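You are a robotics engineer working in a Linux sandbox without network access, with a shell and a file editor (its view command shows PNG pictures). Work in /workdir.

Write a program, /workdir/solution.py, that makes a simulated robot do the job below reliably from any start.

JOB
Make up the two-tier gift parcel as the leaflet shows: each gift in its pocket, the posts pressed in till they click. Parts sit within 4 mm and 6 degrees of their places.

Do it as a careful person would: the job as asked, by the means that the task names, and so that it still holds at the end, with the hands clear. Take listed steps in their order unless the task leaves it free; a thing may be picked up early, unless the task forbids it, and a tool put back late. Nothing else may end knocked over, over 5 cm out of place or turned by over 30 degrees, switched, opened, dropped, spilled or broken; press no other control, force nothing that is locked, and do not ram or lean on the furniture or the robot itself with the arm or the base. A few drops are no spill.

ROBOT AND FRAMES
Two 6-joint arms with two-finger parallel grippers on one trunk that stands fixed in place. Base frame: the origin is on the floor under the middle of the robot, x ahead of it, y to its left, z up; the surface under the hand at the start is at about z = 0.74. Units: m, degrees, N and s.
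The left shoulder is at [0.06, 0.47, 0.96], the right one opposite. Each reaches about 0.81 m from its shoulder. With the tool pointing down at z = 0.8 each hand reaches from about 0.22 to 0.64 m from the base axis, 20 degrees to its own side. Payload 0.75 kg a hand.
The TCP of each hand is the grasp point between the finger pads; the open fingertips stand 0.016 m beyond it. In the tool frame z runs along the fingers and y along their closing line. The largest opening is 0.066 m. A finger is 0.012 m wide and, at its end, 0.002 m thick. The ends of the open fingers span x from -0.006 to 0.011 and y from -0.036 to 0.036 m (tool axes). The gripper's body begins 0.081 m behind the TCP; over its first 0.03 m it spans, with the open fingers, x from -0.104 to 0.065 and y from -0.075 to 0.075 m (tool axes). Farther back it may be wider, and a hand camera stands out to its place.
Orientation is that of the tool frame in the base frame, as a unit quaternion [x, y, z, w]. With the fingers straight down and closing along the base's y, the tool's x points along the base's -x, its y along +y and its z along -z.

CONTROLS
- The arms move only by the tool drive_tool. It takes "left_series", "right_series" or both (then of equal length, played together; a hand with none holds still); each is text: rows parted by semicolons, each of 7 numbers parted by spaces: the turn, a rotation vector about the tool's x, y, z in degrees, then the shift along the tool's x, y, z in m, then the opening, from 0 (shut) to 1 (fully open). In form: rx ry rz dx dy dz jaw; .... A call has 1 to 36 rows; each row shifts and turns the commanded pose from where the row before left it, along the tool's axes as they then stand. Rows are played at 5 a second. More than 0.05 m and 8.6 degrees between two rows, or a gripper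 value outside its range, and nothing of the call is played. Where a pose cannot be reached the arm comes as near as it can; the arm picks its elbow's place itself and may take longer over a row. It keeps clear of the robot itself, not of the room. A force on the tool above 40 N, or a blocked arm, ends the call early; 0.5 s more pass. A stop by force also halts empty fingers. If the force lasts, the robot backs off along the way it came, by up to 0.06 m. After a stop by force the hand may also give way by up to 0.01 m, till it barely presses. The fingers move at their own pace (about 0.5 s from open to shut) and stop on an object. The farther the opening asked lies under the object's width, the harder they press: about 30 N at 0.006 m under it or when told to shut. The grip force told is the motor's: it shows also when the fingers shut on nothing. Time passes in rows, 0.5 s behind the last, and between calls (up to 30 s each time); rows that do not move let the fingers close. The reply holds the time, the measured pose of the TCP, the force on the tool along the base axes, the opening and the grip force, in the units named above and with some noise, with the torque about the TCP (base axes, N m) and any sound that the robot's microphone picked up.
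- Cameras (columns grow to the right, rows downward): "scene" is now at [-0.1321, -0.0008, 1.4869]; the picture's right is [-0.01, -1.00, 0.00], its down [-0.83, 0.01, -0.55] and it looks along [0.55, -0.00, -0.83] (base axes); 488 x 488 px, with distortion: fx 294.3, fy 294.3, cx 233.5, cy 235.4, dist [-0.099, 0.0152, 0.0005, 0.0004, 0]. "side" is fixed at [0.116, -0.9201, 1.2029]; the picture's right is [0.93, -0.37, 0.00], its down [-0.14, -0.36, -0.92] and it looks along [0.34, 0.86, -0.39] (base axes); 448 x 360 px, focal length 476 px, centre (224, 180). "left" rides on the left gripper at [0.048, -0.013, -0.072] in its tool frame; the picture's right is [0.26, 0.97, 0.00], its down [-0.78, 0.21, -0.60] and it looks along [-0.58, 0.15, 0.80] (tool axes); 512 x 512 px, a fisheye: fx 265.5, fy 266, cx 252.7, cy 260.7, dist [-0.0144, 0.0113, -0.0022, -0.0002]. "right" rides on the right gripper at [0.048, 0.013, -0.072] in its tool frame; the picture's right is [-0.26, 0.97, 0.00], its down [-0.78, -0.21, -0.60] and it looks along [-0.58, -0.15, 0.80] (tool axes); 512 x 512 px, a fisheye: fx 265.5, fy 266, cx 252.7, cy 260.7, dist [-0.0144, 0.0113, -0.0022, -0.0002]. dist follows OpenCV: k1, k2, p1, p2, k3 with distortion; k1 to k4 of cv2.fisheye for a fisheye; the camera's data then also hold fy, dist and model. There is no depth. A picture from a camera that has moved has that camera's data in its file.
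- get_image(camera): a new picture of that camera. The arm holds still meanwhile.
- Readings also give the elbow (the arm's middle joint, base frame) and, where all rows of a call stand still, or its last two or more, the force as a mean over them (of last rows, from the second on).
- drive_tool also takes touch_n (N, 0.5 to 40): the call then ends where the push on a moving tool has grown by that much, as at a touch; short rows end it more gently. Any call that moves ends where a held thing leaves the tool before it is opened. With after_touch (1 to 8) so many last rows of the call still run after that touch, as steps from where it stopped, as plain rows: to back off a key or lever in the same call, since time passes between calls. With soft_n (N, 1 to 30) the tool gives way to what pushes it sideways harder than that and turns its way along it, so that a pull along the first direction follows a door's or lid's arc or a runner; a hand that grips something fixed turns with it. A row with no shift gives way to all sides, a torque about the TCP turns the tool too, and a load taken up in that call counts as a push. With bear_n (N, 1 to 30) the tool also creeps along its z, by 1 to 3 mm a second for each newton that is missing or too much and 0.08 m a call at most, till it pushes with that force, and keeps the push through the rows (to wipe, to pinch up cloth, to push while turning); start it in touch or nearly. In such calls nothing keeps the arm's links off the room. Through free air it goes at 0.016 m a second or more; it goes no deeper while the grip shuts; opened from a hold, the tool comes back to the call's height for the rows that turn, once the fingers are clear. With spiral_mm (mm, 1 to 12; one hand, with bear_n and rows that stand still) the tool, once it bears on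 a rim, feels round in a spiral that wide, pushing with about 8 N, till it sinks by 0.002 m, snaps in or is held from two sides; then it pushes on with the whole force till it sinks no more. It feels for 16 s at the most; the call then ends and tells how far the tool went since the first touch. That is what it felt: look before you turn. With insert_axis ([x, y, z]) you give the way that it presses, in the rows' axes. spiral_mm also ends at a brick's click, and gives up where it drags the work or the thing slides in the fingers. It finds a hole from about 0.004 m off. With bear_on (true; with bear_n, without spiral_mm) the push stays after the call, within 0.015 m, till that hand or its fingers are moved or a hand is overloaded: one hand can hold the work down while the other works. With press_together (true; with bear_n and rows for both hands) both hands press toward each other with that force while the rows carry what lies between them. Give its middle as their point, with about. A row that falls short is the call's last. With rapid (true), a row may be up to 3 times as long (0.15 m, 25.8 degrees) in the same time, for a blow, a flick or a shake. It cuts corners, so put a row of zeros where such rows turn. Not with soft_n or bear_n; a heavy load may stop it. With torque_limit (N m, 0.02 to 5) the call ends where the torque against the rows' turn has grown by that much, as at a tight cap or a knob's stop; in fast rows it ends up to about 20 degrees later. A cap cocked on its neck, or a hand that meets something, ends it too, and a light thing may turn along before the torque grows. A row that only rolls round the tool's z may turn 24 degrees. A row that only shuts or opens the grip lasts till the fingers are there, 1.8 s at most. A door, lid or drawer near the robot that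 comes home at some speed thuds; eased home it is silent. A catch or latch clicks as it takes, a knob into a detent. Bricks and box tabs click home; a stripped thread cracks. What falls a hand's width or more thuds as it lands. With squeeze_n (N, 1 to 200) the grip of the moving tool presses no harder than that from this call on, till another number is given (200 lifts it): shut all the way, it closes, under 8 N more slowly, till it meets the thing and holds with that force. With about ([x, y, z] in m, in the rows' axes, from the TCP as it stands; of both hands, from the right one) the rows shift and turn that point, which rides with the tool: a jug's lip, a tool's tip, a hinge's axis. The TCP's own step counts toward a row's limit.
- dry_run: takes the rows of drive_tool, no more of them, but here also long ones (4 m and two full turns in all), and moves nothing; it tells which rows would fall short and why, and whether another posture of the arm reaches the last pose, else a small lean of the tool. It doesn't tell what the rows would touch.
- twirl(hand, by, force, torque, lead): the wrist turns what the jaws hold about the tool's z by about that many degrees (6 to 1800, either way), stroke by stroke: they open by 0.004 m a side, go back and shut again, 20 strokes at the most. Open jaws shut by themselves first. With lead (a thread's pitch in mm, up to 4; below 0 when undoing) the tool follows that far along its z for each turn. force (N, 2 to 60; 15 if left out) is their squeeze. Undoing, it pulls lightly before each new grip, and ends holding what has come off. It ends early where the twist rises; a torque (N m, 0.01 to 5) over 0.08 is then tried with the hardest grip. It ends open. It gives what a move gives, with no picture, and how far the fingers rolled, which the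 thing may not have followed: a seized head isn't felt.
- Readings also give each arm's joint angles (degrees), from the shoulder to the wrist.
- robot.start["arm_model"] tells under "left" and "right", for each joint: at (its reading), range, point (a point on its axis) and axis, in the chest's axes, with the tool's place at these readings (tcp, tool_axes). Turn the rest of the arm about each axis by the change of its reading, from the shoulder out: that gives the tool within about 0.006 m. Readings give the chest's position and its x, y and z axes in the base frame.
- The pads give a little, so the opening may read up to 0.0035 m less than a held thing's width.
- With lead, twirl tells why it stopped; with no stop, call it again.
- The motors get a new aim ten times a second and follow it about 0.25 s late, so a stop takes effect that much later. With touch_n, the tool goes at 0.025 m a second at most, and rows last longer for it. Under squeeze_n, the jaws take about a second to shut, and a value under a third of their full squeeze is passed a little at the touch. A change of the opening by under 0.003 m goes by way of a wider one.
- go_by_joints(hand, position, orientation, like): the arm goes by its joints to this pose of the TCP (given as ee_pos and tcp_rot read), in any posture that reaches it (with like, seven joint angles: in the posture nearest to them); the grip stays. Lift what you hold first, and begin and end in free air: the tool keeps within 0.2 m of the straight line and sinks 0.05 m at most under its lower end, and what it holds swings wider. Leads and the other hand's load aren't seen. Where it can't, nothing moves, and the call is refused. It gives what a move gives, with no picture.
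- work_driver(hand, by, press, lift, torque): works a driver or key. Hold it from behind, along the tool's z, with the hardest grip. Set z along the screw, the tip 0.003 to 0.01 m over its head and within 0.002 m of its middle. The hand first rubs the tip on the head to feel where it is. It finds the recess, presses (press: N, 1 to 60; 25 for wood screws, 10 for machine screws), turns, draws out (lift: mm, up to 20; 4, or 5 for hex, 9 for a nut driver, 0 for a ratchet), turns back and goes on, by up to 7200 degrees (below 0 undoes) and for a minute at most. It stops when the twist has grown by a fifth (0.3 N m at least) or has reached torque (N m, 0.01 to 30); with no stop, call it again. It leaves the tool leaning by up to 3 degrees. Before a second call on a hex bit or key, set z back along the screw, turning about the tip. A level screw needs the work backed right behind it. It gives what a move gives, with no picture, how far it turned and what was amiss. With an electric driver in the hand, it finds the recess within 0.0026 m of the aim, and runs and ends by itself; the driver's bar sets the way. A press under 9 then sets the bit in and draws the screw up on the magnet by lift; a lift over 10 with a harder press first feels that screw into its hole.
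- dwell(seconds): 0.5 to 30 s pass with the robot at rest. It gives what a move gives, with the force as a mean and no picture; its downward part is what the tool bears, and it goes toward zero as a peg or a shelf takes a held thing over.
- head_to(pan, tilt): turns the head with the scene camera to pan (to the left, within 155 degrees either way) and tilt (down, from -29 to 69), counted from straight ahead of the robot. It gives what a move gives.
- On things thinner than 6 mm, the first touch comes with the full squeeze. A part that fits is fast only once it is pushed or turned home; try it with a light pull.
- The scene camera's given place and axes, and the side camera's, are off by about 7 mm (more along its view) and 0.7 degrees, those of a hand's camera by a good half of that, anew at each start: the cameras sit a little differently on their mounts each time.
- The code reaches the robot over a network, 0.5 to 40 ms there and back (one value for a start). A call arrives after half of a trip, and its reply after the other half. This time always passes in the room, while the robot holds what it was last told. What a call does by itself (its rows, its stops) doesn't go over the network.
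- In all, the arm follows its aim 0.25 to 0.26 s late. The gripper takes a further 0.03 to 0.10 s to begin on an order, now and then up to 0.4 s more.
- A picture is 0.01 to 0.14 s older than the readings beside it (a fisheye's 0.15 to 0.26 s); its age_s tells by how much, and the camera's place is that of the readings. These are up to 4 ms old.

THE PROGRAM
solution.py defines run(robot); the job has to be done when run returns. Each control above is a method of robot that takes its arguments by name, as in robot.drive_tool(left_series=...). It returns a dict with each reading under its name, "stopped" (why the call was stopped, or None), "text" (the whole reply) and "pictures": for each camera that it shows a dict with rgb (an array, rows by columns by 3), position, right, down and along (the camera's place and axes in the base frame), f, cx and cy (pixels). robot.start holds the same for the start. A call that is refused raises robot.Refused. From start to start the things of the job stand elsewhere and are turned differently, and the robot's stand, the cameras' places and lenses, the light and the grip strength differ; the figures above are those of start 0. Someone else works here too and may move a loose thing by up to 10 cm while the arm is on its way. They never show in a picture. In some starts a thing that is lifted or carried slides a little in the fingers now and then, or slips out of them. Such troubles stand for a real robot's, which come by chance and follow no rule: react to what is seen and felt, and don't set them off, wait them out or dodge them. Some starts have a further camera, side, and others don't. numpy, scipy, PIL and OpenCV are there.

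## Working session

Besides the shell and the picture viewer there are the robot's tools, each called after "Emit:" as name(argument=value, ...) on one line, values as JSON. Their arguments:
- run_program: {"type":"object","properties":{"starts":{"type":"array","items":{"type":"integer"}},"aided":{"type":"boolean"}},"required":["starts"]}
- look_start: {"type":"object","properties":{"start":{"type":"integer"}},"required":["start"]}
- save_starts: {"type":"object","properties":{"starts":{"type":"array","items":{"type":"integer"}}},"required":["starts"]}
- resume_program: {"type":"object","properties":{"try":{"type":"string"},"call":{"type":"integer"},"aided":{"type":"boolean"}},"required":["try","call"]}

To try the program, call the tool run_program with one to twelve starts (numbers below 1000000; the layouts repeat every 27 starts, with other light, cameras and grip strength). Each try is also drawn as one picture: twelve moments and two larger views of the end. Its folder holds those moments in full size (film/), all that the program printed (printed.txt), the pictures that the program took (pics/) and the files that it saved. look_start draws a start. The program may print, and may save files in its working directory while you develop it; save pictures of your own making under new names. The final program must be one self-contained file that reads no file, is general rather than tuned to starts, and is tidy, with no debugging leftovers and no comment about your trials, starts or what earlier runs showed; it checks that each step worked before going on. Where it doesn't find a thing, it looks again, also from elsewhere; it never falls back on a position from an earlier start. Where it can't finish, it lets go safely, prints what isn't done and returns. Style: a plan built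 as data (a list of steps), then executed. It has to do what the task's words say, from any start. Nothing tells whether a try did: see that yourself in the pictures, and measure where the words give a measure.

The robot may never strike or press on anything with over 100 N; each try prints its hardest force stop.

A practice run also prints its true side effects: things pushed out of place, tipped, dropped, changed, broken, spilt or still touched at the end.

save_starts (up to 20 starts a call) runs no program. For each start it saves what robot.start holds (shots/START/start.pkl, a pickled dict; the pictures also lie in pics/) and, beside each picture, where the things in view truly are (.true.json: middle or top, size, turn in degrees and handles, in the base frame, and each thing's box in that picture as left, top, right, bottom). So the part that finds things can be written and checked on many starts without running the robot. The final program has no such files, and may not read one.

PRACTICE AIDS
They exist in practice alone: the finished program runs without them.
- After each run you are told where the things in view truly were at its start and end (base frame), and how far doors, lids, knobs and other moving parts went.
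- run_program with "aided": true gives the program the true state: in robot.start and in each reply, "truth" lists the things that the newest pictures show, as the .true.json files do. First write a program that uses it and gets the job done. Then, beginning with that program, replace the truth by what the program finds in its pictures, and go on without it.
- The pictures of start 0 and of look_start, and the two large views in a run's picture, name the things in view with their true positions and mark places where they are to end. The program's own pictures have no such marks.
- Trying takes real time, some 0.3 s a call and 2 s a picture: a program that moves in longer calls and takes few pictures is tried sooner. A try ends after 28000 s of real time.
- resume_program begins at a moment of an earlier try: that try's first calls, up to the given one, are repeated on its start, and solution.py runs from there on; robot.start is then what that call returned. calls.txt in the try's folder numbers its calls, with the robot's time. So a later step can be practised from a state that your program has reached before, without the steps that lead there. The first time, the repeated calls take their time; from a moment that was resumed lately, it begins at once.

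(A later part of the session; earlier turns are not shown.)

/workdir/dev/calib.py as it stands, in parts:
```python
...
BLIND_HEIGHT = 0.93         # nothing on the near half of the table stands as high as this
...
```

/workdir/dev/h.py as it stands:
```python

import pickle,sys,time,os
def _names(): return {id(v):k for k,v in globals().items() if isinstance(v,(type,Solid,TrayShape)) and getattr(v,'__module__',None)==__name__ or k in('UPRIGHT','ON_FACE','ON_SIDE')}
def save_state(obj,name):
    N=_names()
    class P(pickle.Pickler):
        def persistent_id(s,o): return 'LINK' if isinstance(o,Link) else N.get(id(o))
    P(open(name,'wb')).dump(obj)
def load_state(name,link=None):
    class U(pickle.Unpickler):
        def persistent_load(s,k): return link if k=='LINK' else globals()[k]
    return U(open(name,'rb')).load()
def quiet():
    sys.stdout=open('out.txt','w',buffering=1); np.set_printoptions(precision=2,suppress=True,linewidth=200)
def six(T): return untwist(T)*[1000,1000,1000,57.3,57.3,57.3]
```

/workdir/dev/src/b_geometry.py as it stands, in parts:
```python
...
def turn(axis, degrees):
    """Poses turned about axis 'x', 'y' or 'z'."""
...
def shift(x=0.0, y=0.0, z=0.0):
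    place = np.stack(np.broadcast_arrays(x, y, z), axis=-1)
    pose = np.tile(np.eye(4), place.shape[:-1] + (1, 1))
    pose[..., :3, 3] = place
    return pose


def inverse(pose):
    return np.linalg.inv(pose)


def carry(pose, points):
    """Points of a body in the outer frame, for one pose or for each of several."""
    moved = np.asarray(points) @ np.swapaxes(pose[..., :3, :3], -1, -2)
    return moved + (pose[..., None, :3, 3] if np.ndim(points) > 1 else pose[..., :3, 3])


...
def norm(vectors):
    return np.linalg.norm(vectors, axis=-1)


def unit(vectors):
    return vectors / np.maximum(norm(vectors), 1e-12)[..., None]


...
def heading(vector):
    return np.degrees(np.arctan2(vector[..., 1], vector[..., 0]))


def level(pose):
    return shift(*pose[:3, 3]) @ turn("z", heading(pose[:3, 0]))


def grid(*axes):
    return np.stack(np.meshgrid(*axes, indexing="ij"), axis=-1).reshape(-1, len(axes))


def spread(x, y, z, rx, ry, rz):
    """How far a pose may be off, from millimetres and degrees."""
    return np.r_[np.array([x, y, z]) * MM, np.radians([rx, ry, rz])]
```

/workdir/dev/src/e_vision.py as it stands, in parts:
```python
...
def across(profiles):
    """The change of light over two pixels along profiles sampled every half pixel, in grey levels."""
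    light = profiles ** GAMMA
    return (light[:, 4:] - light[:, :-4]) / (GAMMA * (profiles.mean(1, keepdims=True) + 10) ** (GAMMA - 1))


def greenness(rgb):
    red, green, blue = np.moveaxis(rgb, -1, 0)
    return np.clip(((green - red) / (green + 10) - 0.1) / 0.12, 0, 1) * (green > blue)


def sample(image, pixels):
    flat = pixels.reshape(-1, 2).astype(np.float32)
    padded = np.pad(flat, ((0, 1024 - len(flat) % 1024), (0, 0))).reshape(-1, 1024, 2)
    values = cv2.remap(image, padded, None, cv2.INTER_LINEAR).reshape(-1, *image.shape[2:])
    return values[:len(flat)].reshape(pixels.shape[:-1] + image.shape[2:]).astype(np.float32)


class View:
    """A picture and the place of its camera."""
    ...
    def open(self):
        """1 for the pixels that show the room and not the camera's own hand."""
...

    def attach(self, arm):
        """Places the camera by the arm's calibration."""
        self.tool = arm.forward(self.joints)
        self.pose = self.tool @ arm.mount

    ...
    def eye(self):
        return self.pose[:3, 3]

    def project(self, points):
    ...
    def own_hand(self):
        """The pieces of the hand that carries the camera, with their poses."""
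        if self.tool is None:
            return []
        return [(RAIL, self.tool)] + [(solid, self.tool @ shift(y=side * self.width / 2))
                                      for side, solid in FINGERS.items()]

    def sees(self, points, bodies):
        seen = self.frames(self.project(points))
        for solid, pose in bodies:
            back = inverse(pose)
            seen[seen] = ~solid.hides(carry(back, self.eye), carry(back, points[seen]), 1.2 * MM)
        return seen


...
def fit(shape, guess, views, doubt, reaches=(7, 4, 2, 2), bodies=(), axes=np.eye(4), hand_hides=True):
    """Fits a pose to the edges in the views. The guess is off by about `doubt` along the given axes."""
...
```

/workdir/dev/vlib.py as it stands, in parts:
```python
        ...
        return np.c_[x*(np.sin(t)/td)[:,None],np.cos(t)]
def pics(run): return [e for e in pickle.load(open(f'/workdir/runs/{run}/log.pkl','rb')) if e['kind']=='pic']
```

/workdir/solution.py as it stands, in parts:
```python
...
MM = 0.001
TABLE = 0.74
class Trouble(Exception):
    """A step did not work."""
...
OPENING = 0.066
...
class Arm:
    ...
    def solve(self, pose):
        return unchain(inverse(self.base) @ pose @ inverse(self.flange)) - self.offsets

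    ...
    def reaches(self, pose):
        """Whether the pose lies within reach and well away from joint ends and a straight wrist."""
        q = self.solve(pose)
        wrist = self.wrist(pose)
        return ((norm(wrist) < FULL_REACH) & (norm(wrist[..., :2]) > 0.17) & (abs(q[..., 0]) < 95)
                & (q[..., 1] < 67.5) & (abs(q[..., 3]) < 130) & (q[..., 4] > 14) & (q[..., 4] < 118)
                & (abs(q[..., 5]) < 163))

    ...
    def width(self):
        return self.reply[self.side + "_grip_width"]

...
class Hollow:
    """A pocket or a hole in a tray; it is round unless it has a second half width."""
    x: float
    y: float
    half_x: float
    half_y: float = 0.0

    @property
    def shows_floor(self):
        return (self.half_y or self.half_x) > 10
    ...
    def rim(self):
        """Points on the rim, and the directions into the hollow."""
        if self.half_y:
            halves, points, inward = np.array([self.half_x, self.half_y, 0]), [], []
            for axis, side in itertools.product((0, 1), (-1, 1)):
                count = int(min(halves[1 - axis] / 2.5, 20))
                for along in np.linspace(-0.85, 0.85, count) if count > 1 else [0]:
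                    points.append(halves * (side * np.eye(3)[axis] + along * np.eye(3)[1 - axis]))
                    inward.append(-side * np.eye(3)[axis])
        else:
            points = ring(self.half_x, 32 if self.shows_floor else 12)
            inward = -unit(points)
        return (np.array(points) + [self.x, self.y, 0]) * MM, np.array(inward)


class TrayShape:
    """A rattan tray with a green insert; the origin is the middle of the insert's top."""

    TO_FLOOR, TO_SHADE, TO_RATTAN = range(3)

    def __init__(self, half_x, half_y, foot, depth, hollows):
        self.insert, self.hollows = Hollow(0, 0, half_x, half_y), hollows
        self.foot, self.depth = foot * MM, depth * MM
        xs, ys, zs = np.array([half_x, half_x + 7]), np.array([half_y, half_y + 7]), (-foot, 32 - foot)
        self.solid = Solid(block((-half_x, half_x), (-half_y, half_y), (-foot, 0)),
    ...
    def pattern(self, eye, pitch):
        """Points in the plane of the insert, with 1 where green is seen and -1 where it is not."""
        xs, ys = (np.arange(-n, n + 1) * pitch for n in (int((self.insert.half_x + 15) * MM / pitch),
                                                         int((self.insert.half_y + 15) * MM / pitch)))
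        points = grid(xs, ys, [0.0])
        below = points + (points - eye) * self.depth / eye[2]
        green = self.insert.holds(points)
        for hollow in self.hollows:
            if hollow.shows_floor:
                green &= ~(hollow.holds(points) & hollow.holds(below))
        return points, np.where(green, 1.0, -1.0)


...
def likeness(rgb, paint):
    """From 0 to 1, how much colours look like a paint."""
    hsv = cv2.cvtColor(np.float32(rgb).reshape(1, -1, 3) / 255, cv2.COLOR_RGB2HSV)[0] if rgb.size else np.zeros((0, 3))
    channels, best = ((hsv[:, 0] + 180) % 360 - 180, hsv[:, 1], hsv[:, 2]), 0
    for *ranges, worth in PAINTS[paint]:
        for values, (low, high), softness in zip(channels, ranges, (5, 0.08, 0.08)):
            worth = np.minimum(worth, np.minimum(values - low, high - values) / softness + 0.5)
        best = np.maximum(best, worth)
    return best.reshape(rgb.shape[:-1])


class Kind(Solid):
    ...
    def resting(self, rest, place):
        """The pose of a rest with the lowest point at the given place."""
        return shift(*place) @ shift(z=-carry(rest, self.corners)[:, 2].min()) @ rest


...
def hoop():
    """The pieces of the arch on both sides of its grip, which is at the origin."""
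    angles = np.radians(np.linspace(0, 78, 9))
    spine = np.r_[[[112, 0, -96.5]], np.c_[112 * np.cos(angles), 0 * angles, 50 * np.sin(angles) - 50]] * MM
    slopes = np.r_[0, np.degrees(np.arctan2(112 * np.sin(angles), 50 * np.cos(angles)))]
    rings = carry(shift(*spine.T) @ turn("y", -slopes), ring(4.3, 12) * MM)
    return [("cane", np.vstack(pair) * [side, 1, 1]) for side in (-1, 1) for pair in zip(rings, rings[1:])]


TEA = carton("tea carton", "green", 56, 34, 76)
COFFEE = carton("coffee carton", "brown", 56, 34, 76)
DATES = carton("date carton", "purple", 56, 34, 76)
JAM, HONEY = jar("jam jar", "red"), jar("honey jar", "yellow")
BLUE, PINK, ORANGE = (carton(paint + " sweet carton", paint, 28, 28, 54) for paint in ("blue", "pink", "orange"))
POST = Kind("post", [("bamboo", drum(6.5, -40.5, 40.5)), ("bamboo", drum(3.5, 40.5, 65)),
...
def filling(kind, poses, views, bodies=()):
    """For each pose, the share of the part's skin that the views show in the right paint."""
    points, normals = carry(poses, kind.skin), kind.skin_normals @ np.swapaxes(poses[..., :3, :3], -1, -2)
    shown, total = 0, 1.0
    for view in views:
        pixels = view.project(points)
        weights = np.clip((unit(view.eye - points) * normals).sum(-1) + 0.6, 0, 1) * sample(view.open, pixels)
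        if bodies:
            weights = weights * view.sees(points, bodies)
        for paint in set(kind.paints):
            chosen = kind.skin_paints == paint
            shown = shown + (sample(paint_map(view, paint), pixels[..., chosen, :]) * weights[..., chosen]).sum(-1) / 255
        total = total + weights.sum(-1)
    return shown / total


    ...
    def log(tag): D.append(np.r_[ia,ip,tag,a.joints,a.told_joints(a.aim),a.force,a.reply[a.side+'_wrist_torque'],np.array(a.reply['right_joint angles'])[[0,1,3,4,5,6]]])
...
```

View /workdir/tmp/m.png

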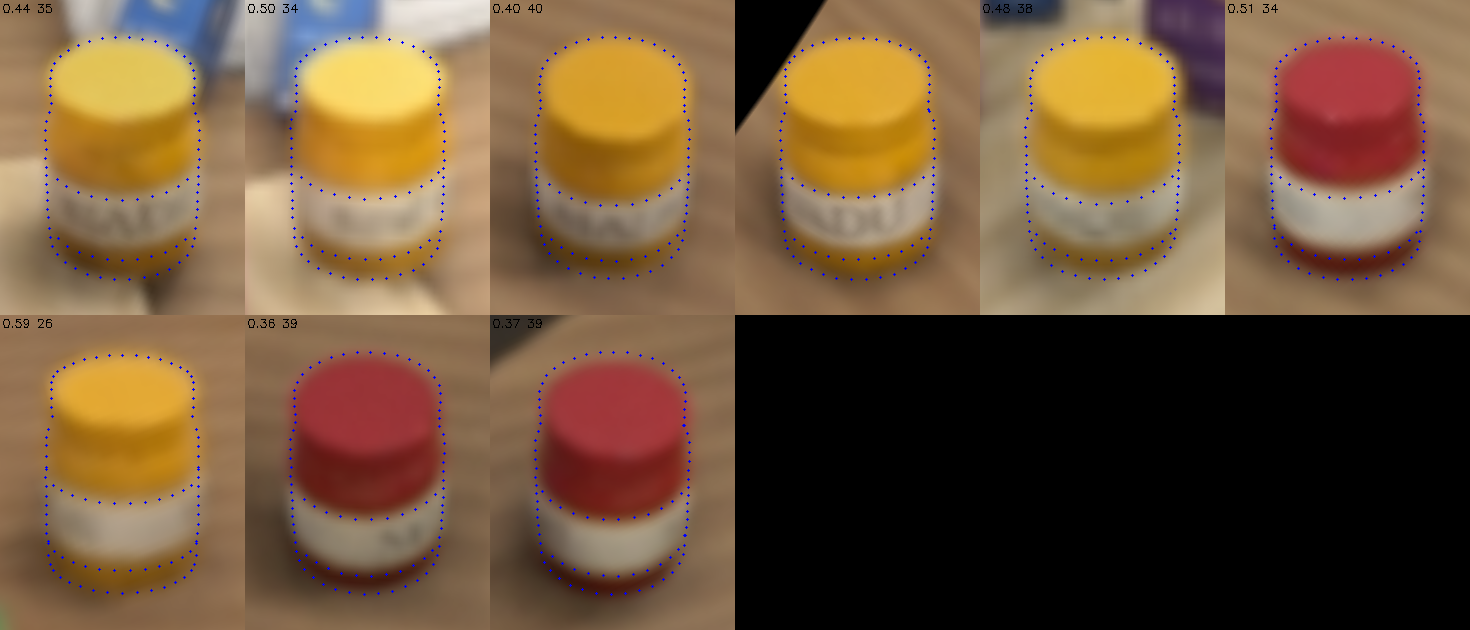

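```bash
cd /workdir/dev; mkdir -p old; cp -r src old/src1; cp ../solution.py old/sol1.py; mv e?.py t*.py u*.py v?.py vlib.py xlib.py fits*.pkl old/ 2>/dev/null
python3 - <<'E'
import re
s=open('src/b_geometry.py').read().rstrip()+'''


def first(pair):
    return pair[0]


def peaks(values, places, count, apart):
    """The places of the highest values, no two of them close together."""
    values, found = values.copy(), []
    while len(found) < count and np.isfinite(values).any():
        found.append(places[values.argmax()])
        values[norm(places - found[-1]) < apart] = -np.inf
    return found

'''
open('src/b_geometry.py','w').write(s)
E
cat > src/d_shapes.py <<'E'

# ---------------------------------------------------------------- shapes, given in millimetres

def block(xs, ys, zs):
    return grid(xs, ys, zs) * MM


def ring(radius, count):
    angles = (np.arange(count) + 0.5) * 2 * np.pi / count
    return radius * np.c_[np.cos(angles), np.sin(angles), np.zeros(count)]


def drum(radius, low, high, sides=16):
    return np.vstack([ring(radius, sides) + [0, 0, z] for z in (low, high)]) * MM


def pierces(planes, eye, points, margin=0.0, beyond=1.0):
    """Whether the sight lines to the points pass through a convex piece."""
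    start = planes[:, :3] @ eye + planes[:, 3] - margin
    slope = (points - eye) @ planes[:, :3].T
    crossing = -start / np.where(abs(slope) < 1e-12, 1e-12, slope)
    enter = np.where(slope < 0, crossing, 0).max(-1)
    leave = np.where(slope < 0, beyond, crossing).min(-1)
    return np.maximum(enter, 0) < np.minimum(leave, beyond)


class Solid:
    """A body made of convex pieces, each given by its corners."""

    def __init__(self, *pieces, pitch=3 * MM):
        self.pieces, self.corners, self.planes, samples = pieces, np.vstack(pieces), [], []
        for index, corners in enumerate(pieces):
            hull = ConvexHull(corners)
            self.planes.append(np.unique(hull.equations.round(7), axis=0))
            for face, neighbours in enumerate(hull.neighbors):
                for other in neighbours[neighbours > face]:
                    normals = hull.equations[[face, other], :3]
                    if normals[0] @ normals[1] < 0.9999:
                        a, b = corners[np.intersect1d(hull.simplices[face], hull.simplices[other])]
                        count = max(1, round(norm(b - a) / pitch))
                        samples += [np.r_[a + (b - a) * (k + 0.5) / count, unit(b - a), normals.ravel(), index]
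                                    for k in range(count)]
        self.points, self.tangents, self.one_side, self.other_side, piece = np.split(np.array(samples), [3, 6, 9, 12], 1)
        self.piece, self.radius = piece[:, 0].astype(int), norm(self.corners).max()

    def distance(self, points):
        """About how far outside the body the points lie."""
        return np.min([(points @ planes[:, :3].T + planes[:, 3]).max(-1) for planes in self.planes], axis=0)

    def surface(self, pitch):
        """Points all over the body's surface."""
        shares = grid(np.linspace(0, 1, 31), np.linspace(0, 1, 31))
        shares = np.c_[shares, 1 - shares.sum(1)][shares.sum(1) <= 1]
        points = np.vstack([self.corners, self.points, *(shares @ corners[face] for corners in self.pieces
                                                         for face in ConvexHull(corners).simplices)])
        points = points[self.distance(points) > -0.5 * MM]
        return points[np.unique(np.round(points / pitch) @ [1e6, 1e3, 1], return_index=True)[1]]

    def hides(self, eye, points, margin):
        sight = points - eye
        nearest = np.clip(-(sight @ eye) / (norm(sight) ** 2 + 1e-12), 0, 1)
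        hidden = norm(eye + nearest[:, None] * sight) < self.radius + 2 * margin
        if hidden.any():
            hidden[hidden] = np.any([pierces(planes, eye, points[hidden], margin) for planes in self.planes], axis=0)
        return hidden

    def outline(self, eye):
        """Points on the silhouette, with tangents, outward directions and the piece of each."""
        sight = eye - self.points
        rim = np.flatnonzero((sight * self.one_side).sum(1) * (sight * self.other_side).sum(1) < 0)
        for index, planes in enumerate(self.planes):
            rim = rim[(self.piece[rim] == index) | ~pierces(planes, eye, self.points[rim], -0.1 * MM, beyond=9.0)]
        return self.points[rim], self.tangents[rim], (self.one_side + self.other_side)[rim], self.piece[rim]


def finger(side):
    """The tip and the root of a finger of the shut hand."""
    sections = [block(xs, side * np.array(ys), [z]) for xs, ys, z in (
        ((-1.5, 8), (0, 3.1), 15.6), ((-16, 16), (0, 19), -20), ((-30, 30), (0, 29), -47), ((-24, 24), (0, 29), -70))]
    return Solid(np.vstack(sections[:2]), np.vstack(sections[1:]))


FINGERS = {side: finger(side) for side in (-1, 1)}
RAIL = Solid(block((-38, 25), (-78, 78), (-100, -68)), pitch=6 * MM)
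HAND_BODY = Solid(*RAIL.pieces, block((-108, -38), (-25, 25), (-135, -85)), block((25, 68), (-34, 34), (-105, -58)),
                  drum(45, -245, -100, 12), pitch=8 * MM)
FINGER_SKIN, BODY_SKIN = FINGERS[1].surface(7 * MM), HAND_BODY.surface(16 * MM)
PAD_MIDDLE = 2.4 * MM


def finger_skin(openings):
    """Points on both fingers, for one opening or for each of several."""
    half = FINGER_SKIN + np.multiply.outer(openings, [[0, 0.5, 0]])
    return np.concatenate([half, half * [1, -1, 1]], axis=-2)


class FingerTips:
    """The edges of the open fingertips as the hand's own camera sees them."""

    EDGES = (((8.0, 3.1, 15.6), (15.1, 18.9, -20), (0, 1, 0.5), 14),
             ((8.0, 0, 15.6), (-1.5, 0, 15.6), (0, 0, 1), 6),
             ((-1.5, 0, 15.6), (-14.7, 3.7, -20), (-1, -1, 0), 14))

    def __init__(self, width):
        self.width = width

    def outline(self, eye):
        rows = [np.array([(point + [0, self.width / 2 / MM, 0]) * MM, unit(np.subtract(b, a)), out]) * [1, side, 1]
                for side in (-1, 1) for a, b, out, count in self.EDGES
                for point in np.linspace(a, b, count + 4)[2:-2]]
        return *np.swapaxes(rows, 0, 1), np.zeros(len(rows), int)

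    def contrast(self, view, profiles, kinds):
        finger_level = np.percentile(view.rgb[300:400, 60:450].mean(-1), 25)
        return across(profiles).mean(-1), np.clip(profiles[:, 4:].mean(-1) / finger_level - 1.3, 0, 1)

E
cat > src/f_kinds.py <<'E'

# ---------------------------------------------------------------- the kinds of parts

# Ranges of hue, saturation and value, each with how much it counts.
PAINTS = {
    "green": [((60, 141), (0.25, 0.56), (0.12, 1.1), 1), ((60, 128), (0.25, 0.8), (0.1, 1.1), 1)],
    "brown": [((11, 23), (0.27, 0.8), (0.08, 0.7), 1), ((11, 30), (0.55, 0.82), (0.08, 0.42), 1)],
    "purple": [((-108, -38), (0.2, 0.7), (0.08, 1.1), 1), ((-108, 0), (0.2, 0.6), (0.1, 0.5), 0.8)],
    "blue": [((-155, -122), (0.2, 0.9), (0.12, 1.1), 1)],
    "pink": [((-40, -6), (0.15, 0.55), (0.25, 1.1), 1), ((-40, 10), (0.25, 0.54), (0.25, 1.1), 0.75)],
    "orange": [((19, 32), (0.64, 1.1), (0.3, 1.1), 1), ((19, 36), (0.5, 1.1), (0.92, 1.1), 0.9)],
    "red": [((-8, 9), (0.55, 1.1), (0.12, 1.1), 1), ((-6, 3), (0.3, 1.1), (0.55, 1.1), 0.8)],
    "yellow": [((34, 62), (0.66, 1.1), (0.2, 1.1), 1), ((39, 62), (0.38, 1.1), (0.8, 1.1), 1)],
    "cream": [((0, 70), (-0.1, 0.3), (0.3, 1.1), 1)],
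    "gold": [((36, 65), (0.25, 0.72), (0.4, 1.1), 1)],
    "wine": [((-8, 17), (0.42, 0.9), (0.12, 0.9), 1)],
    "bamboo": [((32, 46), (0.5, 0.74), (0.16, 1.1), 1), ((38, 52), (0.42, 0.72), (0.5, 1.1), 1)],
    "cane": [((26, 40), (0.47, 0.68), (0.25, 1.1), 1), ((28, 50), (0.36, 0.68), (0.7, 1.1), 0.7)],
    "wood": [((22, 62), (0.14, 0.56), (0.2, 1.1), 1)],
    "paper": [((-190, 190), (-0.1, 0.15), (0.45, 1.1), 1)],
}
UPRIGHT, ON_FACE, ON_SIDE, ON_HEAD = np.eye(4), turn("x", 90), turn("y", 90), turn("x", 180)
ALL_ROUND = range(-180, 180, 6)


def likeness(rgb, paint):
    """From 0 to 1, how much colours look like a paint."""
    hsv = cv2.cvtColor(np.float32(rgb).reshape(1, -1, 3) / 255, cv2.COLOR_RGB2HSV)[0] if rgb.size else np.zeros((0, 3))
    channels, best = ((hsv[:, 0] + 180) % 360 - 180, hsv[:, 1], hsv[:, 2]), 0
    for *ranges, worth in PAINTS[paint]:
        for values, (low, high), softness in zip(channels, ranges, (5, 0.08, 0.08)):
            worth = np.minimum(worth, np.minimum(values - low, high - values) / softness + 0.5)
        best = np.maximum(best, worth)
    return best.reshape(rgb.shape[:-1])


@dataclass(eq=False)
class Grasp:
    pose: np.ndarray        # of the tool, in the part's frame
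    width: float
    opening: float
    cost: float


def pinches(width, places, tilts, yaws=(0,), backs=(0,), gap=7, cost=0.0):
    """Grasps at places in a part, tilted about the closing line and drawn back along the fingers."""
    return [Grasp(shift(*np.multiply(place, MM)) @ turn("z", yaw) @ turn("y", 180 - tilt) @ shift(-PAD_MIDDLE, 0, -back * MM),
                  width * MM, min((width + 2 * gap) * MM, OPENING), cost + 0.04 * back)
            for place, tilt, yaw, back in itertools.product(places, tilts, yaws, backs)]


class Kind(Solid):
    """A kind of part, with the ways in which it can rest and be held."""

    def __init__(self, name, pieces, weight, turns, grasps, rests, pitch=3 * MM):
        super().__init__(*pieces, pitch=pitch)
        self.name, self.weight, self.rests = name, weight, rests
        self.turns = turns          # in how many turns about z it looks the same; 0 if it is round
        self.symmetries = turn("z", np.linspace(0, 360, turns or 24, endpoint=False))
        self.foot = -self.corners[:, 2].min()
        self.grasps = [grasp for grasp in grasps if self.distance(carry(grasp.pose, BODY_SKIN)).min() > 6 * MM]
        self.shell = self.surface(10 * MM)

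    def resting(self, rest, place):
        """The pose of a rest with the lowest point at the given place."""
        return shift(*place) @ shift(z=-carry(rest, self.corners)[:, 2].min()) @ rest


class Painted(Kind):
    """A kind of part that is known by the paints of its pieces."""

    def __init__(self, name, painted, weight, turns, grasps, rests, bands=(), seal=0.0):
        super().__init__(name, [piece for _, piece in painted], weight, turns, grasps, rests)
        self.paints = np.array([paint for paint, _ in painted])
        self.bands = bands          # rings (radius, z, way) where the first paint gives way to another
        self.seal = seal * MM       # z of the gold seal that marks the top
        outward = unit(self.one_side + self.other_side)
        skin = np.random.default_rng(0).permutation(np.flatnonzero(self.distance(self.points + 0.5 * MM * outward) > 0))[:90]
        self.skin, self.skin_normals = (self.points - 2.5 * MM * outward)[skin], outward[skin]
        self.skin_paints = self.paints[self.piece[skin]]

    def outline(self, eye):
        edges = [super().outline(eye)]
        for radius, z, way in self.bands:
            points = (ring(radius, 32) + [0, 0, z]) * MM
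            points = points[(unit(eye - points) * ring(1, 32)).sum(1) > 0.3]
            outward = np.tile([0, 0, way], (len(points), 1))
            edges.append((points, unit(np.cross(points, outward)), outward, np.zeros(len(points), int)))
        return [np.concatenate(column) for column in zip(*edges)]

    def contrast(self, view, profiles, pieces):
        trust = np.zeros((len(profiles), profiles.shape[1] - 4))
        for paint in set(self.paints[pieces]):
            chosen = self.paints[pieces] == paint
            like = np.pad(cv2.blur(likeness(profiles[chosen], paint), (5, 1)), ((0, 0), (4, 4)), "edge")
            trust[chosen] = 0.08 + 0.92 * like[:, :-12] * (1 - 0.7 * like[:, 12:])
        return norm(across(profiles)), trust

    def filling(self, poses, views, bodies=()):
        """For each pose, the share of the part's skin that the views show in the right paint."""
        points, normals = carry(poses, self.skin), self.skin_normals @ np.swapaxes(poses[..., :3, :3], -1, -2)
        shown, total = 0, 1.0
        for view in views:
            pixels = view.project(points)
            weights = np.clip((unit(view.eye - points) * normals).sum(-1) + 0.6, 0, 1) * sample(view.open, pixels)
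            if bodies:
                weights = weights * view.sees(points, bodies)
            for paint in set(self.paints):
                chosen = self.skin_paints == paint
                shown = shown + (sample(view.painted(paint), pixels[..., chosen, :]) * weights[..., chosen]).sum(-1) / 255
            total = total + weights.sum(-1)
        return shown / total


@dataclass(frozen=True)
class Hollow:
    """A pocket or a hole in a tray; it is round unless it has a second half width."""
    x: float
    y: float
    half_x: float
    half_y: float = 0.0

    @property
    def shows_floor(self):
        return (self.half_y or self.half_x) > 10

    def holds(self, points, margin=0.0):
        away = abs(points[:, :2] / MM - [self.x, self.y])
        if self.half_y:
            return (away < np.add([self.half_x, self.half_y], margin)).all(1)
        return norm(away) < self.half_x + margin

    def rim(self):
        """Points on the rim, and the directions into the hollow."""
        if self.half_y:
            halves, points, inward = np.array([self.half_x, self.half_y, 0]), [], []
            for axis, side in itertools.product((0, 1), (-1, 1)):
                count = int(min(halves[1 - axis] / 2.5, 36))
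                for along in np.linspace(-0.85, 0.85, count) if count > 1 else [0]:
                    points.append(halves * (side * np.eye(3)[axis] + along * np.eye(3)[1 - axis]))
                    inward.append(-side * np.eye(3)[axis])
        else:
            points = ring(self.half_x, 32 if self.shows_floor else 12)
            inward = -unit(points)
        return (np.array(points) + [self.x, self.y, 0]) * MM, np.array(inward)


class Tray(Kind):
    """A rattan tray with a green insert; the origin is the middle of the insert's top."""

    TO_FLOOR, TO_SHADE, TO_RATTAN = range(3)

    def __init__(self, name, half_x, half_y, foot, depth, hollows, weight, grasps):
        xs, ys, zs = np.array([half_x, half_x + 7]), np.array([half_y, half_y + 7]), (-foot, 32 - foot)
        super().__init__(name, [block((-half_x, half_x), (-half_y, half_y), (-foot, 0)),
                                *(block(side * xs, (-ys[1], ys[1]), zs) for side in (-1, 1)),
                                *(block((-xs[1], xs[1]), side * ys, zs) for side in (-1, 1))],
                         weight, 1, grasps, [UPRIGHT], pitch=12 * MM)
        self.insert, self.hollows, self.depth = Hollow(0, 0, half_x, half_y), hollows, depth * MM
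        self.rims = {hollow: hollow.rim() for hollow in (self.insert, *hollows)}
        self.skin = block(np.linspace(-half_x, half_x, 5), np.linspace(-half_y, half_y, 4), [3]) * 0.9

    def outline(self, eye):
        def at_height(points, z):
            return points + (eye - points) * ((z - points[:, 2]) / (eye[2] - points[:, 2]))[:, None]

        points, inward = self.rims[self.insert]
        edges = [(points, -inward, self.TO_RATTAN)]
        for hollow in self.hollows:
            points, inward = self.rims[hollow]
            if hollow.shows_floor:
                floor = points - [0, 0, self.depth]
                over_floor = hollow.holds(at_height(points, -self.depth), -1.5)
                over_wall = ((eye - points) * inward).sum(1) > 0.2 * eye[2]
                in_sight = hollow.holds(at_height(floor, 0), -3)
                edges += [(points[over_floor], inward[over_floor], self.TO_FLOOR),
                          (points[over_wall], inward[over_wall], self.TO_SHADE),
                          (floor[in_sight], inward[in_sight], self.TO_FLOOR)]
            else:
                edges.append((points, inward, self.TO_SHADE))
        points, outward = np.vstack([edge[0] for edge in edges]), np.vstack([edge[1] for edge in edges])
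        kinds = np.concatenate([np.full(len(edge[0]), edge[2]) for edge in edges])
        seen = self.insert.holds(at_height(points, 8 * MM), -2.5)
        return points[seen], np.cross(outward[seen], [0, 0, 1]), outward[seen], kinds[seen]

    def contrast(self, view, profiles, kinds):
        change, to_shade = across(profiles), (kinds == self.TO_SHADE)[:, None]
        return (np.where(to_shade, -change[..., 1], change[..., 0]),
                np.where(to_shade, greenness(profiles[:, :-4]), 1.0))

    def pattern(self, eye, pitch):
        """Points in the plane of the insert, with 1 where green is seen and -1 where it is not."""
        xs, ys = (np.arange(-n, n + 1) * pitch for n in (int((self.insert.half_x + 15) * MM / pitch),
                                                         int((self.insert.half_y + 15) * MM / pitch)))
        points = grid(xs, ys, [0.0])
        below = points + (points - eye) * self.depth / eye[2]
        green = self.insert.holds(points)
        for hollow in self.hollows:
            if hollow.shows_floor:
                green &= ~(hollow.holds(points) & hollow.holds(below))
        return points, np.where(green, 1.0, -1.0)

    def filling(self, pose, views, bodies=()):
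        """The share of the insert that the views show green."""
        points, signs = self.pattern(np.array([0, 0, 9.0]), 6 * MM)
        points = carry(pose, points[(signs > 0) & self.insert.holds(points, -12)])
        greens = [greenness(sample(view.rgb, view.project(points)))[view.sees(points, [*bodies, *view.own_hand()])]
                  for view in views]
        return np.concatenate([[0], *greens]).mean()


def carton(name, paint, width, depth, height, weight):
    box, square = block(*np.outer([width, depth, height], [-0.5, 0.5])), width == depth
    places = [(0, 0, height / 2 - 16)]
    grasps = pinches(depth, places, ALL_ROUND, backs=(0, 6, 11))
    if not square:
        grasps += pinches(width, places, ALL_ROUND, (90,), backs=(0, 6, 12), cost=0.8)
        grasps += pinches(depth, [(side * (width / 2 - 13), 0, height / 2 - 14) for side in (-1, 1)],
                          range(-60, 61, 6), cost=1.0)
    return Painted(name, [(paint, box)], weight, 4 if square else 2, grasps,
                   [UPRIGHT, ON_FACE] + [ON_SIDE] * (not square), seal=height / 2)


def jar(name, paint):
    shoulder = np.vstack([drum(21.7, 3, 11, 32), drum(19, 15, 17, 32)[32:]])
    painted = [(paint, drum(20.2, 17, 28, 32)), (paint, shoulder), ("cream", drum(21.9, -16, 3, 32)),
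               (paint, drum(21.5, -28, -16, 32))]
    return Painted(name, painted, 0.9, 0, pinches(44, [(0, 0, 11)], ALL_ROUND), [UPRIGHT, ON_FACE, ON_HEAD],
                   bands=((21.9, 3, -1), (21.9, -16, 1)))


def hoop():
    """The pieces of the arch on both sides of its grip, which is at the origin."""
    angles = np.radians(np.linspace(0, 78, 9))
    spine = np.r_[[[112, 0, -96.5]], np.c_[112 * np.cos(angles), 0 * angles, 50 * np.sin(angles) - 50]] * MM
    slopes = np.r_[0, np.degrees(np.arctan2(112 * np.sin(angles), 50 * np.cos(angles)))]
    rings = carry(shift(*spine.T) @ turn("y", -slopes), ring(4.3, 12) * MM)
    return [("cane", np.vstack(pair) * [side, 1, 1]) for side in (-1, 1) for pair in zip(rings, rings[1:])]


CARTON_POCKETS = [Hollow(x, 35, 29.15, 18.2) for x in (-66, 0, 66)]
JAR_POCKETS = [Hollow(x, -48, 23.15) for x in (-90, -30, 30, 90)]
POST_HOLES = [Hollow(x, y, 5.05) for x in (-112, 112) for y in (7, 63)]
LARGE_TRAY = Tray("large tray", 127.7, 82.9, 21, 16.6, CARTON_POCKETS + JAR_POCKETS + POST_HOLES, 4.7,
                  pinches(7.7, [(-33, 31, 3), (33, 31, 3)], range(-30, 31, 6), (90, 270), gap=8))

SWEET_POCKETS = [Hollow(x, 12, 15.1, 15.1) for x in (-76, -38, 0, 38, 76)]
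PEG_HOLES = [Hollow(x, y, 4.55) for x in (-112, 112) for y in (-28, 28)]
ARCH_HOLES = [Hollow(x, 0, 5.6) for x in (-112, 112)]
SLOT = Hollow(0, -30, 36, 2.4)
SMALL_TRAY = Tray("small tray", 127.8, 45.7, 19, 14.6, SWEET_POCKETS + PEG_HOLES + ARCH_HOLES + [SLOT], 2.7,
                  pinches(45.8, [(0, 12, 4.5)], range(-24, 25, 6), (90, 270))
                  + pinches(49.6, [(0, -28, 4.5)], range(-24, 25, 6), (0, 180)))

TEA = carton("tea carton", "green", 56, 34, 76, 0.5)
COFFEE = carton("coffee carton", "brown", 56, 34, 76, 0.5)
DATES = carton("date carton", "purple", 56, 34, 76, 0.5)
JAM, HONEY = jar("jam jar", "red"), jar("honey jar", "yellow")
BLUE, PINK, ORANGE = (carton(paint + " sweet carton", paint, 28, 28, 54, 0.2) for paint in ("blue", "pink", "orange"))
GIFTS = (TEA, COFFEE, DATES, JAM, HONEY, BLUE, PINK, ORANGE)
POST = Painted("post", [("bamboo", drum(6.5, -38, 40.5)), ("bamboo", drum(3.5, 40.5, 65)), ("bamboo", drum(4.3, -52, -38))],
               0.1, 0, pinches(13, [(0, 0, 30)], range(-132, 133, 6), gap=6), [UPRIGHT, ON_FACE])
SIGN = Painted("sign", [("wine", block((-35, 35), (-1.5, 1.5), (-23, 23)))], 0.1, 2,
               pinches(3, [(0, 0, 15)], range(-60, 61, 6), backs=(0, 5), gap=6), [UPRIGHT, ON_FACE])
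ARCH = Painted("arch", [("gold", carry(ON_SIDE, drum(7.5, -24, 24)))] + hoop(), 0.3, 2,
               pinches(15, [(0, 0, 0)], range(-60, 61, 6), gap=8), [UPRIGHT, ON_FACE])

E
python3 - <<'E'
s=open('/workdir/dev/src/e_vision.py').read()
s=s.replace('''    def attach(self, arm):''','''    def painted(self, paint):
        """From 0 to 255, how much each pixel looks like the paint."""
        if paint not in self.maps:
            self.maps[paint] = np.uint8(likeness(self.rgb, paint) * 255)
        return self.maps[paint]

    def attach(self, arm):''')
s=s.replace("1.2 * MM)","2.2 * MM)")
open('/workdir/dev/src/e_vision.py','w').write(s)
E
cat > src/g_finding.py <<'E'

# ---------------------------------------------------------------- finding things

MAP_PITCH = 3 * MM
MAP_XS, MAP_YS = np.arange(0.1, 0.92, MAP_PITCH), np.arange(-0.75, 0.75, MAP_PITCH)
BOARD = 8 * MM
GIFT_BOARD = Solid(block((-160, 160), (-130, 130), (-8, 0)), pitch=0.1)
PARTS_BOARD = Solid(block((-160, 160), (-140, 140), (-8, 0)), pitch=0.1)
HOLDERS = Solid(block((12, 46), (-38, 133), (0, 14)), block((18, 40), (-138, -52), (0, 10)),
                block((110, 138), (98, 126), (0, 17)), block((110, 138), (-126, -98), (0, 17)), pitch=0.1)
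LEAFLET = Solid(np.vstack([block((-3, 260), (-213, 213), [0]), block([115], (-213, 213), [275])]), pitch=0.1)


def match(image, points, signs, yaws, height):
    """The level pose at which a pattern of signed points best fits a map of the table, with its score."""
    half, best = int(norm(points).max() / MAP_PITCH) + 1, (-np.inf, None)
    image = np.float32(image).reshape(len(MAP_XS), len(MAP_YS))
    for yaw in yaws:
        template = np.zeros((2 * half + 1,) * 2, np.float32)
        np.add.at(template, tuple(np.round(carry(turn("z", yaw), points)[:, :2].T / MAP_PITCH).astype(int) + half), signs)
        _, score, _, (j, i) = cv2.minMaxLoc(cv2.filter2D(image, -1, template, borderType=cv2.BORDER_CONSTANT))
        best = max(best, (score / abs(signs).sum(), shift(MAP_XS[i], MAP_YS[j], height) @ turn("z", yaw)), key=first)
    return best


def match_rectangle(image, xs, ys, yaws, height, band=9):
    """The pose of a rectangle that is high in the map just inside its outline, and low just outside."""
    points = grid(*(np.arange(low - band + 0.5, high + band) for low, high in (xs, ys)), [0])
    inside = np.min([points[:, 0] - xs[0], xs[1] - points[:, 0], points[:, 1] - ys[0], ys[1] - points[:, 1]], axis=0)
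    return match(image, points[inside < band] * MM, np.sign(inside[inside < band]), yaws, height)[1]


def mosaic(views, height):
    """The colours of a level plane: the median over the views that show it from near."""
    points = grid(MAP_XS, MAP_YS, [height])
    colours, counts = np.full((len(views), len(points), 3), 255, np.uint8), 0
    for layer, view in zip(colours, views):
        pixels = view.project(points)
        seen = (sample(view.open, pixels) > 0) & (norm(points - view.eye) < 0.55)
        layer[seen], counts = sample(view.rgb, pixels[seen]), counts + seen
    median = np.sort(colours, axis=0)[counts // 2, np.arange(len(points))] * (counts > 0)[:, None]
    return np.float32(median).reshape(len(MAP_XS), len(MAP_YS), 3)


def find_fixtures(views):
    """The boards, their holders and the leaflet, and the pose of the table's near edge."""
    colours = mosaic(views, TABLE + BOARD)
    wood, paleness = likeness(colours, "wood"), np.log(colours[..., 1:].mean(-1) + 5)
    around = cv2.GaussianBlur(paleness * wood, (0, 0), 6) / (cv2.GaussianBlur(wood, (0, 0), 6) + 1e-6)
    relief, yaws = np.clip(paleness - around, -0.12, 0.12) * wood, np.arange(-12, 12.1, 0.75)
    gift_board = match_rectangle(relief * (MAP_YS > -0.05), (-160, 160), (-130, 130), yaws, TABLE + BOARD)
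    parts_board = match_rectangle(relief * (MAP_YS < 0.0), (-160, 160), (-140, 140), yaws, TABLE + BOARD)
    colours = mosaic(views, TABLE)
    wood, paper = likeness(colours, "wood"), likeness(colours, "paper")
    leaflet = match_rectangle((paper - wood) * (MAP_XS > 0.45)[:, None], (0, 400), (-210, 210), yaws[::2], TABLE, band=15)
    tint = np.minimum(1 - colours.min(-1) / (colours.max(-1) + 1), 0.4) * wood - 0.25 * colours.any(-1)
    edge = match_rectangle(tint * (MAP_XS < 0.45)[:, None], (0, 400), (-450, 450), yaws[8:-8], TABLE, band=15)
    return {GIFT_BOARD: gift_board, PARTS_BOARD: parts_board, HOLDERS: parts_board, LEAFLET: leaflet}, edge


def spot_tray(view, tray, height, bodies):
    """The level pose at which a tray best explains the green in a view of the whole table."""
    points = grid(MAP_XS, MAP_YS, [height])
    votes = (2 * greenness(sample(view.rgb, view.project(points))) - 1) * view.sees(points, bodies)
    score, pose = match(votes, *tray.pattern(np.array([0, 0, 9.0]), MAP_PITCH / 2), range(0, 360, 4), height)
    if score < 0.3:
        raise Trouble(f"the {tray.name} is not in sight")
    fits = [fit(tray, pose @ turn("z", flip), [view], spread(8, 8, 5, 0.7, 0.7, 4), (3, 2, 2)) for flip in (0, 180)]
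    pose = level(max(fits, key=lambda found: found.matched).pose)
    return shift(z=height - pose[2, 3]) @ pose


def sight_tray(view, tray, pose):
    """Fits a tray in a view whose camera may point some degrees off."""
    points, signs = tray.pattern(carry(inverse(pose), view.eye), 6 * MM)
    seen = view.sees(carry(pose, points), view.own_hand())
    green = cv2.GaussianBlur(2 * greenness(view.rgb.astype(np.float32)) - 1, (0, 0), 3)
    swing = grid(np.arange(-10.5, 10.6, 1.5), np.arange(-10.5, 10.6, 1.5), (-4, 0, 4)).T
    poses = view.pose @ turn("x", swing[0]) @ turn("y", swing[1]) @ turn("z", swing[2]) @ inverse(view.pose) @ pose
    scores = sample(green, view.project(carry(poses, points[seen]))) @ signs[seen]
    return fit(tray, poses[scores.argmax()], [view], spread(30, 30, 30, 8, 8, 8), (8, 6, 4, 2, 2))


def in_sight(view, kind, pose, bodies):
    """The share of a part that a view can show."""
    return view.sees(carry(pose, kind.skin[:20]), [*bodies, *view.own_hand()]).mean()


def best_views(views, kind, pose, bodies, count=6):
    """The views that show most of a part, and show it largest."""
    worth = [in_sight(view, kind, pose, bodies) / norm(view.eye - pose[:3, 3]) for view in views]
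    return [views[index] for index in np.argsort(worth)[::-1][:count] if worth[index] >= 0.3 * max(worth)]


def votes_for(kind, rest, ground, views):
    """For each place on the ground, how well the views agree that the part's paint is above it."""
    middle = kind.resting(rest, (0, 0, 0))[2, 3]
    span = 0.3 * np.ptp(carry(rest, kind.pieces[0] if kind is ARCH else kind.corners)[:, 2])
    points = np.float32(ground + grid([0], [0], [middle - span, middle, middle + span])[:, None])
    shown, total = 0, 3.0
    for view in views:
        pixels = view.project(points)
        weights = sample(view.open, pixels) / np.maximum(norm(points - view.eye), 0.25) ** 2
        shown = shown + sample(view.painted(kind.paints[0]), pixels) / 255 * weights
        total = total + weights
    return (shown / total).mean(0)


def turn_seal_up(kind, pose, views, bodies):
    """Turns the pose end over end if the gold seal shows at its foot, or is missing at its top."""
    evidence = 3 * pose[2, 2]
    for view, end in itertools.product(views, (1, -1)):
        points = carry(pose, block((-4, 0, 4), (-4, 0, 4), [end * kind.seal / MM]))
        sight = view.eye - points.mean(0)
        facing = end * unit(sight) @ pose[:3, 2]
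        if facing > 0.2 and view.sees(points, [*bodies, *view.own_hand()]).all():
            gold = likeness(sample(view.rgb, view.project(points)), "gold").mean()
            evidence += end * np.clip(6 * gold - 0.5, -1, 1) * facing / norm(sight)
    return pose if evidence >= 0 else pose @ turn("y", 180)


def refine(kind, pose, views, bodies, doubt=spread(8, 8, 4, 8, 8, 15), reaches=(7, 5, 3, 2, 2)):
    """Fits a part from a rough pose; gives how sure the find is, and the pose."""
    found = fit(kind, pose, views, doubt, reaches, bodies)
    return found.quality * kind.filling(found.pose, views, bodies), found.pose


def examine(kind, place, views, bodies):
    """How sure it is that a part rests about the given place, and its pose there."""
    views = best_views(views, kind, kind.resting(UPRIGHT, place), bodies)
    x, y, yaw = grid(np.arange(-12, 13, 4) * MM, np.arange(-12, 13, 4) * MM, np.arange(0, 360, 15)).T
    guesses = []
    for rest in kind.rests:
        chosen = yaw < (360 / (kind.turns or 360) if abs(rest[2, 2]) > 0.5 else 180 if kind.seal else 360)
        poses = shift(*place) @ shift(x[chosen], y[chosen]) @ turn("z", yaw[chosen]) @ kind.resting(rest, (0, 0, 0))
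        scores = kind.filling(poses, views)
        guesses.append((scores.max(), poses[scores.argmax()]))
    floor = max(0.25, max(guesses, key=first)[0] - 0.2)
    sureness, pose = max([refine(kind, pose, views, bodies) for score, pose in guesses if score > floor],
                         key=first, default=(0.0, None))
    return sureness, turn_seal_up(kind, pose, views, bodies) if kind.seal and sureness else pose


# ---------------------------------------------------------------- calibration

def calibration_postures(arm, target, count):
    """Postures in which the fingers point at the target, as unlike each other as can be."""
    distance, tilt, sway, roll = grid((0.18, 0.23, 0.28, 0.33), range(0, 61, 15), (-25, 0, 25), range(-60, 61, 30)).T
    poses = (shift(*target) @ turn("z", heading(target - arm.shoulder)) @ turn("y", 180 - tilt)
             @ turn("x", sway) @ turn("z", roll) @ shift(z=-distance))
    hand = carry(poses, np.r_[HAND_BODY.corners, np.zeros((1, 3))])
    joints = arm.solve(poses[arm.reaches(poses) & (hand[..., 2].min(1) > BLIND_HEIGHT) & (hand[..., 0].max(1) < BLIND_REACH)])
    scaled = joints / (joints.std(0) + 3)
    chosen = [norm(scaled - scaled.mean(0)).argmin()]
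    while len(chosen) < min(count, len(joints)):
        chosen.append(norm(scaled[:, None] - scaled[chosen]).min(1).argmax())
    return joints[chosen]


E
sed -n '/^def calibrate_mount/,$p' calib.py >> src/g_finding.py
cat > off.py <<'E'
import sys,pickle,time,glob,os
os.environ['OMP_NUM_THREADS']=os.environ['OPENBLAS_NUM_THREADS']='1'
_src=''.join(open(f).read() for f in sorted(glob.glob('/workdir/dev/src/*.py')))+open('/workdir/dev/h.py').read()
open('/workdir/tmp/all.py','w').write(_src); exec(compile(_src,'/workdir/tmp/all.py','exec'))
np.set_printoptions(precision=2,suppress=True,linewidth=220)
def mkview(d):
    v=View.__new__(View); v.__dict__.update(d); v.maps={}; return v
def load(run):
    L=pickle.load(open(f'/workdir/runs/{run}/log.pkl','rb'))
    c=lambda x:[c(y) for y in x] if isinstance(x,list) else mkview(x) if isinstance(x,dict) and 'isview' in x else x
    return {k:c(v) for k,v in L.items()}
def draw(v,items,sc=2,box=None,gain=1,text=''):
    im=cv2.resize(np.clip(v.rgb[...,::-1]*float(gain),0,255).astype(np.uint8),None,fx=sc,fy=sc,interpolation=cv2.INTER_CUBIC)
    for it in items:
        sh,T=it[:2]; col=it[2] if len(it)>2 else (255,0,255)
        P=sh if isinstance(sh,np.ndarray) else sh.outline(carry(inverse(T),v.eye))[0]
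        for u in v.project(carry(T,P)):
            cv2.circle(im,tuple(int(x) for x in np.round(((u+.5)*sc-.5)*16)),14 if sc>1.2 else 8,col,-1,cv2.LINE_AA,4)
    if box is not None: im=im[int(box[1]*sc):int(box[3]*sc),int(box[0]*sc):int(box[2]*sc)].copy()
    cv2.putText(im,text,(3,14),0,.5,(0,0,0),3); cv2.putText(im,text,(3,14),0,.5,(255,255,255),1)
    return im
def sheet(ims,cols,out='/workdir/tmp/m.png'):
    H=max(i.shape[0] for i in ims);W=max(i.shape[1] for i in ims)
    ims=[np.pad(i,((0,H-i.shape[0]),(0,W-i.shape[1]),(0,0))) for i in ims]
    while len(ims)%cols: ims.append(ims[0]*0)
    cv2.imwrite(out,np.vstack([np.hstack(ims[i:i+cols]) for i in range(0,len(ims),cols)]))
def tpose(t): return shift(*t['centre'])@turn('z',t['yaw'])
E
cat > w3.py <<'E'
import time; t0=time.time()
from off import *
print('load',time.time()-t0,len(FINGER_SKIN),len(BODY_SKIN),[(k.name,len(k.grasps),len(k.shell)) for k in (TEA,JAM,BLUE,POST,SIGN,ARCH,SMALL_TRAY,LARGE_TRAY)])
ims=[]
for r in sorted(glob.glob('/workdir/runs/c??')):
    L=load(r[-3:]); V=L['left']+L['sleft']+L['right']+L['sright']; t0=time.time()
    F,E=find_fixtures(V); B=inverse(F[PARTS_BOARD])
    print(r[-3:],'%.1fs'%(time.time()-t0),*[np.r_[T[:2,3]*1000,heading(T[:3,0])].round(1) for T in (F[GIFT_BOARD],F[PARTS_BOARD],F[LEAFLET],E)],*[(carry(B,t['centre'])*1000).round() for t in L['truth'] if 'arch' in t['name'] or 'sign' in t['name']])
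    it=[(Solid(*k.pieces,pitch=.008).points,T) for k,T in F.items()]+[(grid([0],np.arange(-.7,.7,.01),[0]),E)]
    if len(ims)<6: ims+=[draw(v,it,1.3,(0,0,512,330)) for v in (L['sleft'][1],L['sright'][2])]
sheet(ims,2)
E
python3 w3.py
```

```text
load 2.3261516094207764 271 468 [('tea carton', 382, 210), ('jam jar', 60, 153), ('blue sweet carton', 180, 58), ('post', 43, 49), ('sign', 42, 45), ('arch', 18, 108), ('small tray', 36, 738), ('large tray', 44, 1302)]
c27 2.0s [478. 306.   0.] [ 469.  -306.     4.5] [709.  -6.   0.] [277. 261.   0.] [ 25. -95.  23.] [120.  -1.  52.]
c29 2.0s [481. 210.   0.] [ 481. -399.    0.] [ 703. -123.    3.] [280. 165.   0.] [ 26. -96.  23.] [121.  -1.  52.]
c39 2.0s [532. 354.   0.] [ 532. -249.    0.] [754.   36.   -4.5] [328. 297.   0.] [ 25. -96.  23.] [120.  -1.  52.]
c40 2.0s [481. 306.   0.] [ 481.  -291.    -1.5] [709.   6.  -3.] [280.  264.   -0.8] [ 28. -95.  23.] [122.   0.  52.]
c46 1.9s [481. 303.   0.] [ 481. -300.    0.] [703.    0.    1.5] [280. 261.   0.] [ 26. -95.  23.] [121.  -0.  52.]
c50 1.9s [481. 255.   0.] [ 481. -351.    0.] [709.  -36.    1.5] [277.  210.    0.8] [ 26. -94.  23.] [121.   1.  52.]
c52 1.8s [430. 204.   0.] [ 430. -399.    0.] [ 664. -165.   -6.] [229. 165.   0.] [ 27. -96.  23.] [122.  -1.  52.]
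c53 1.8s [433. 204.   0.] [ 433.  -399.     1.5] [ 649.  -108.     1.5] [232. 165.   0.] [ 26. -96.  23.] [121.  -1.  52.]
```

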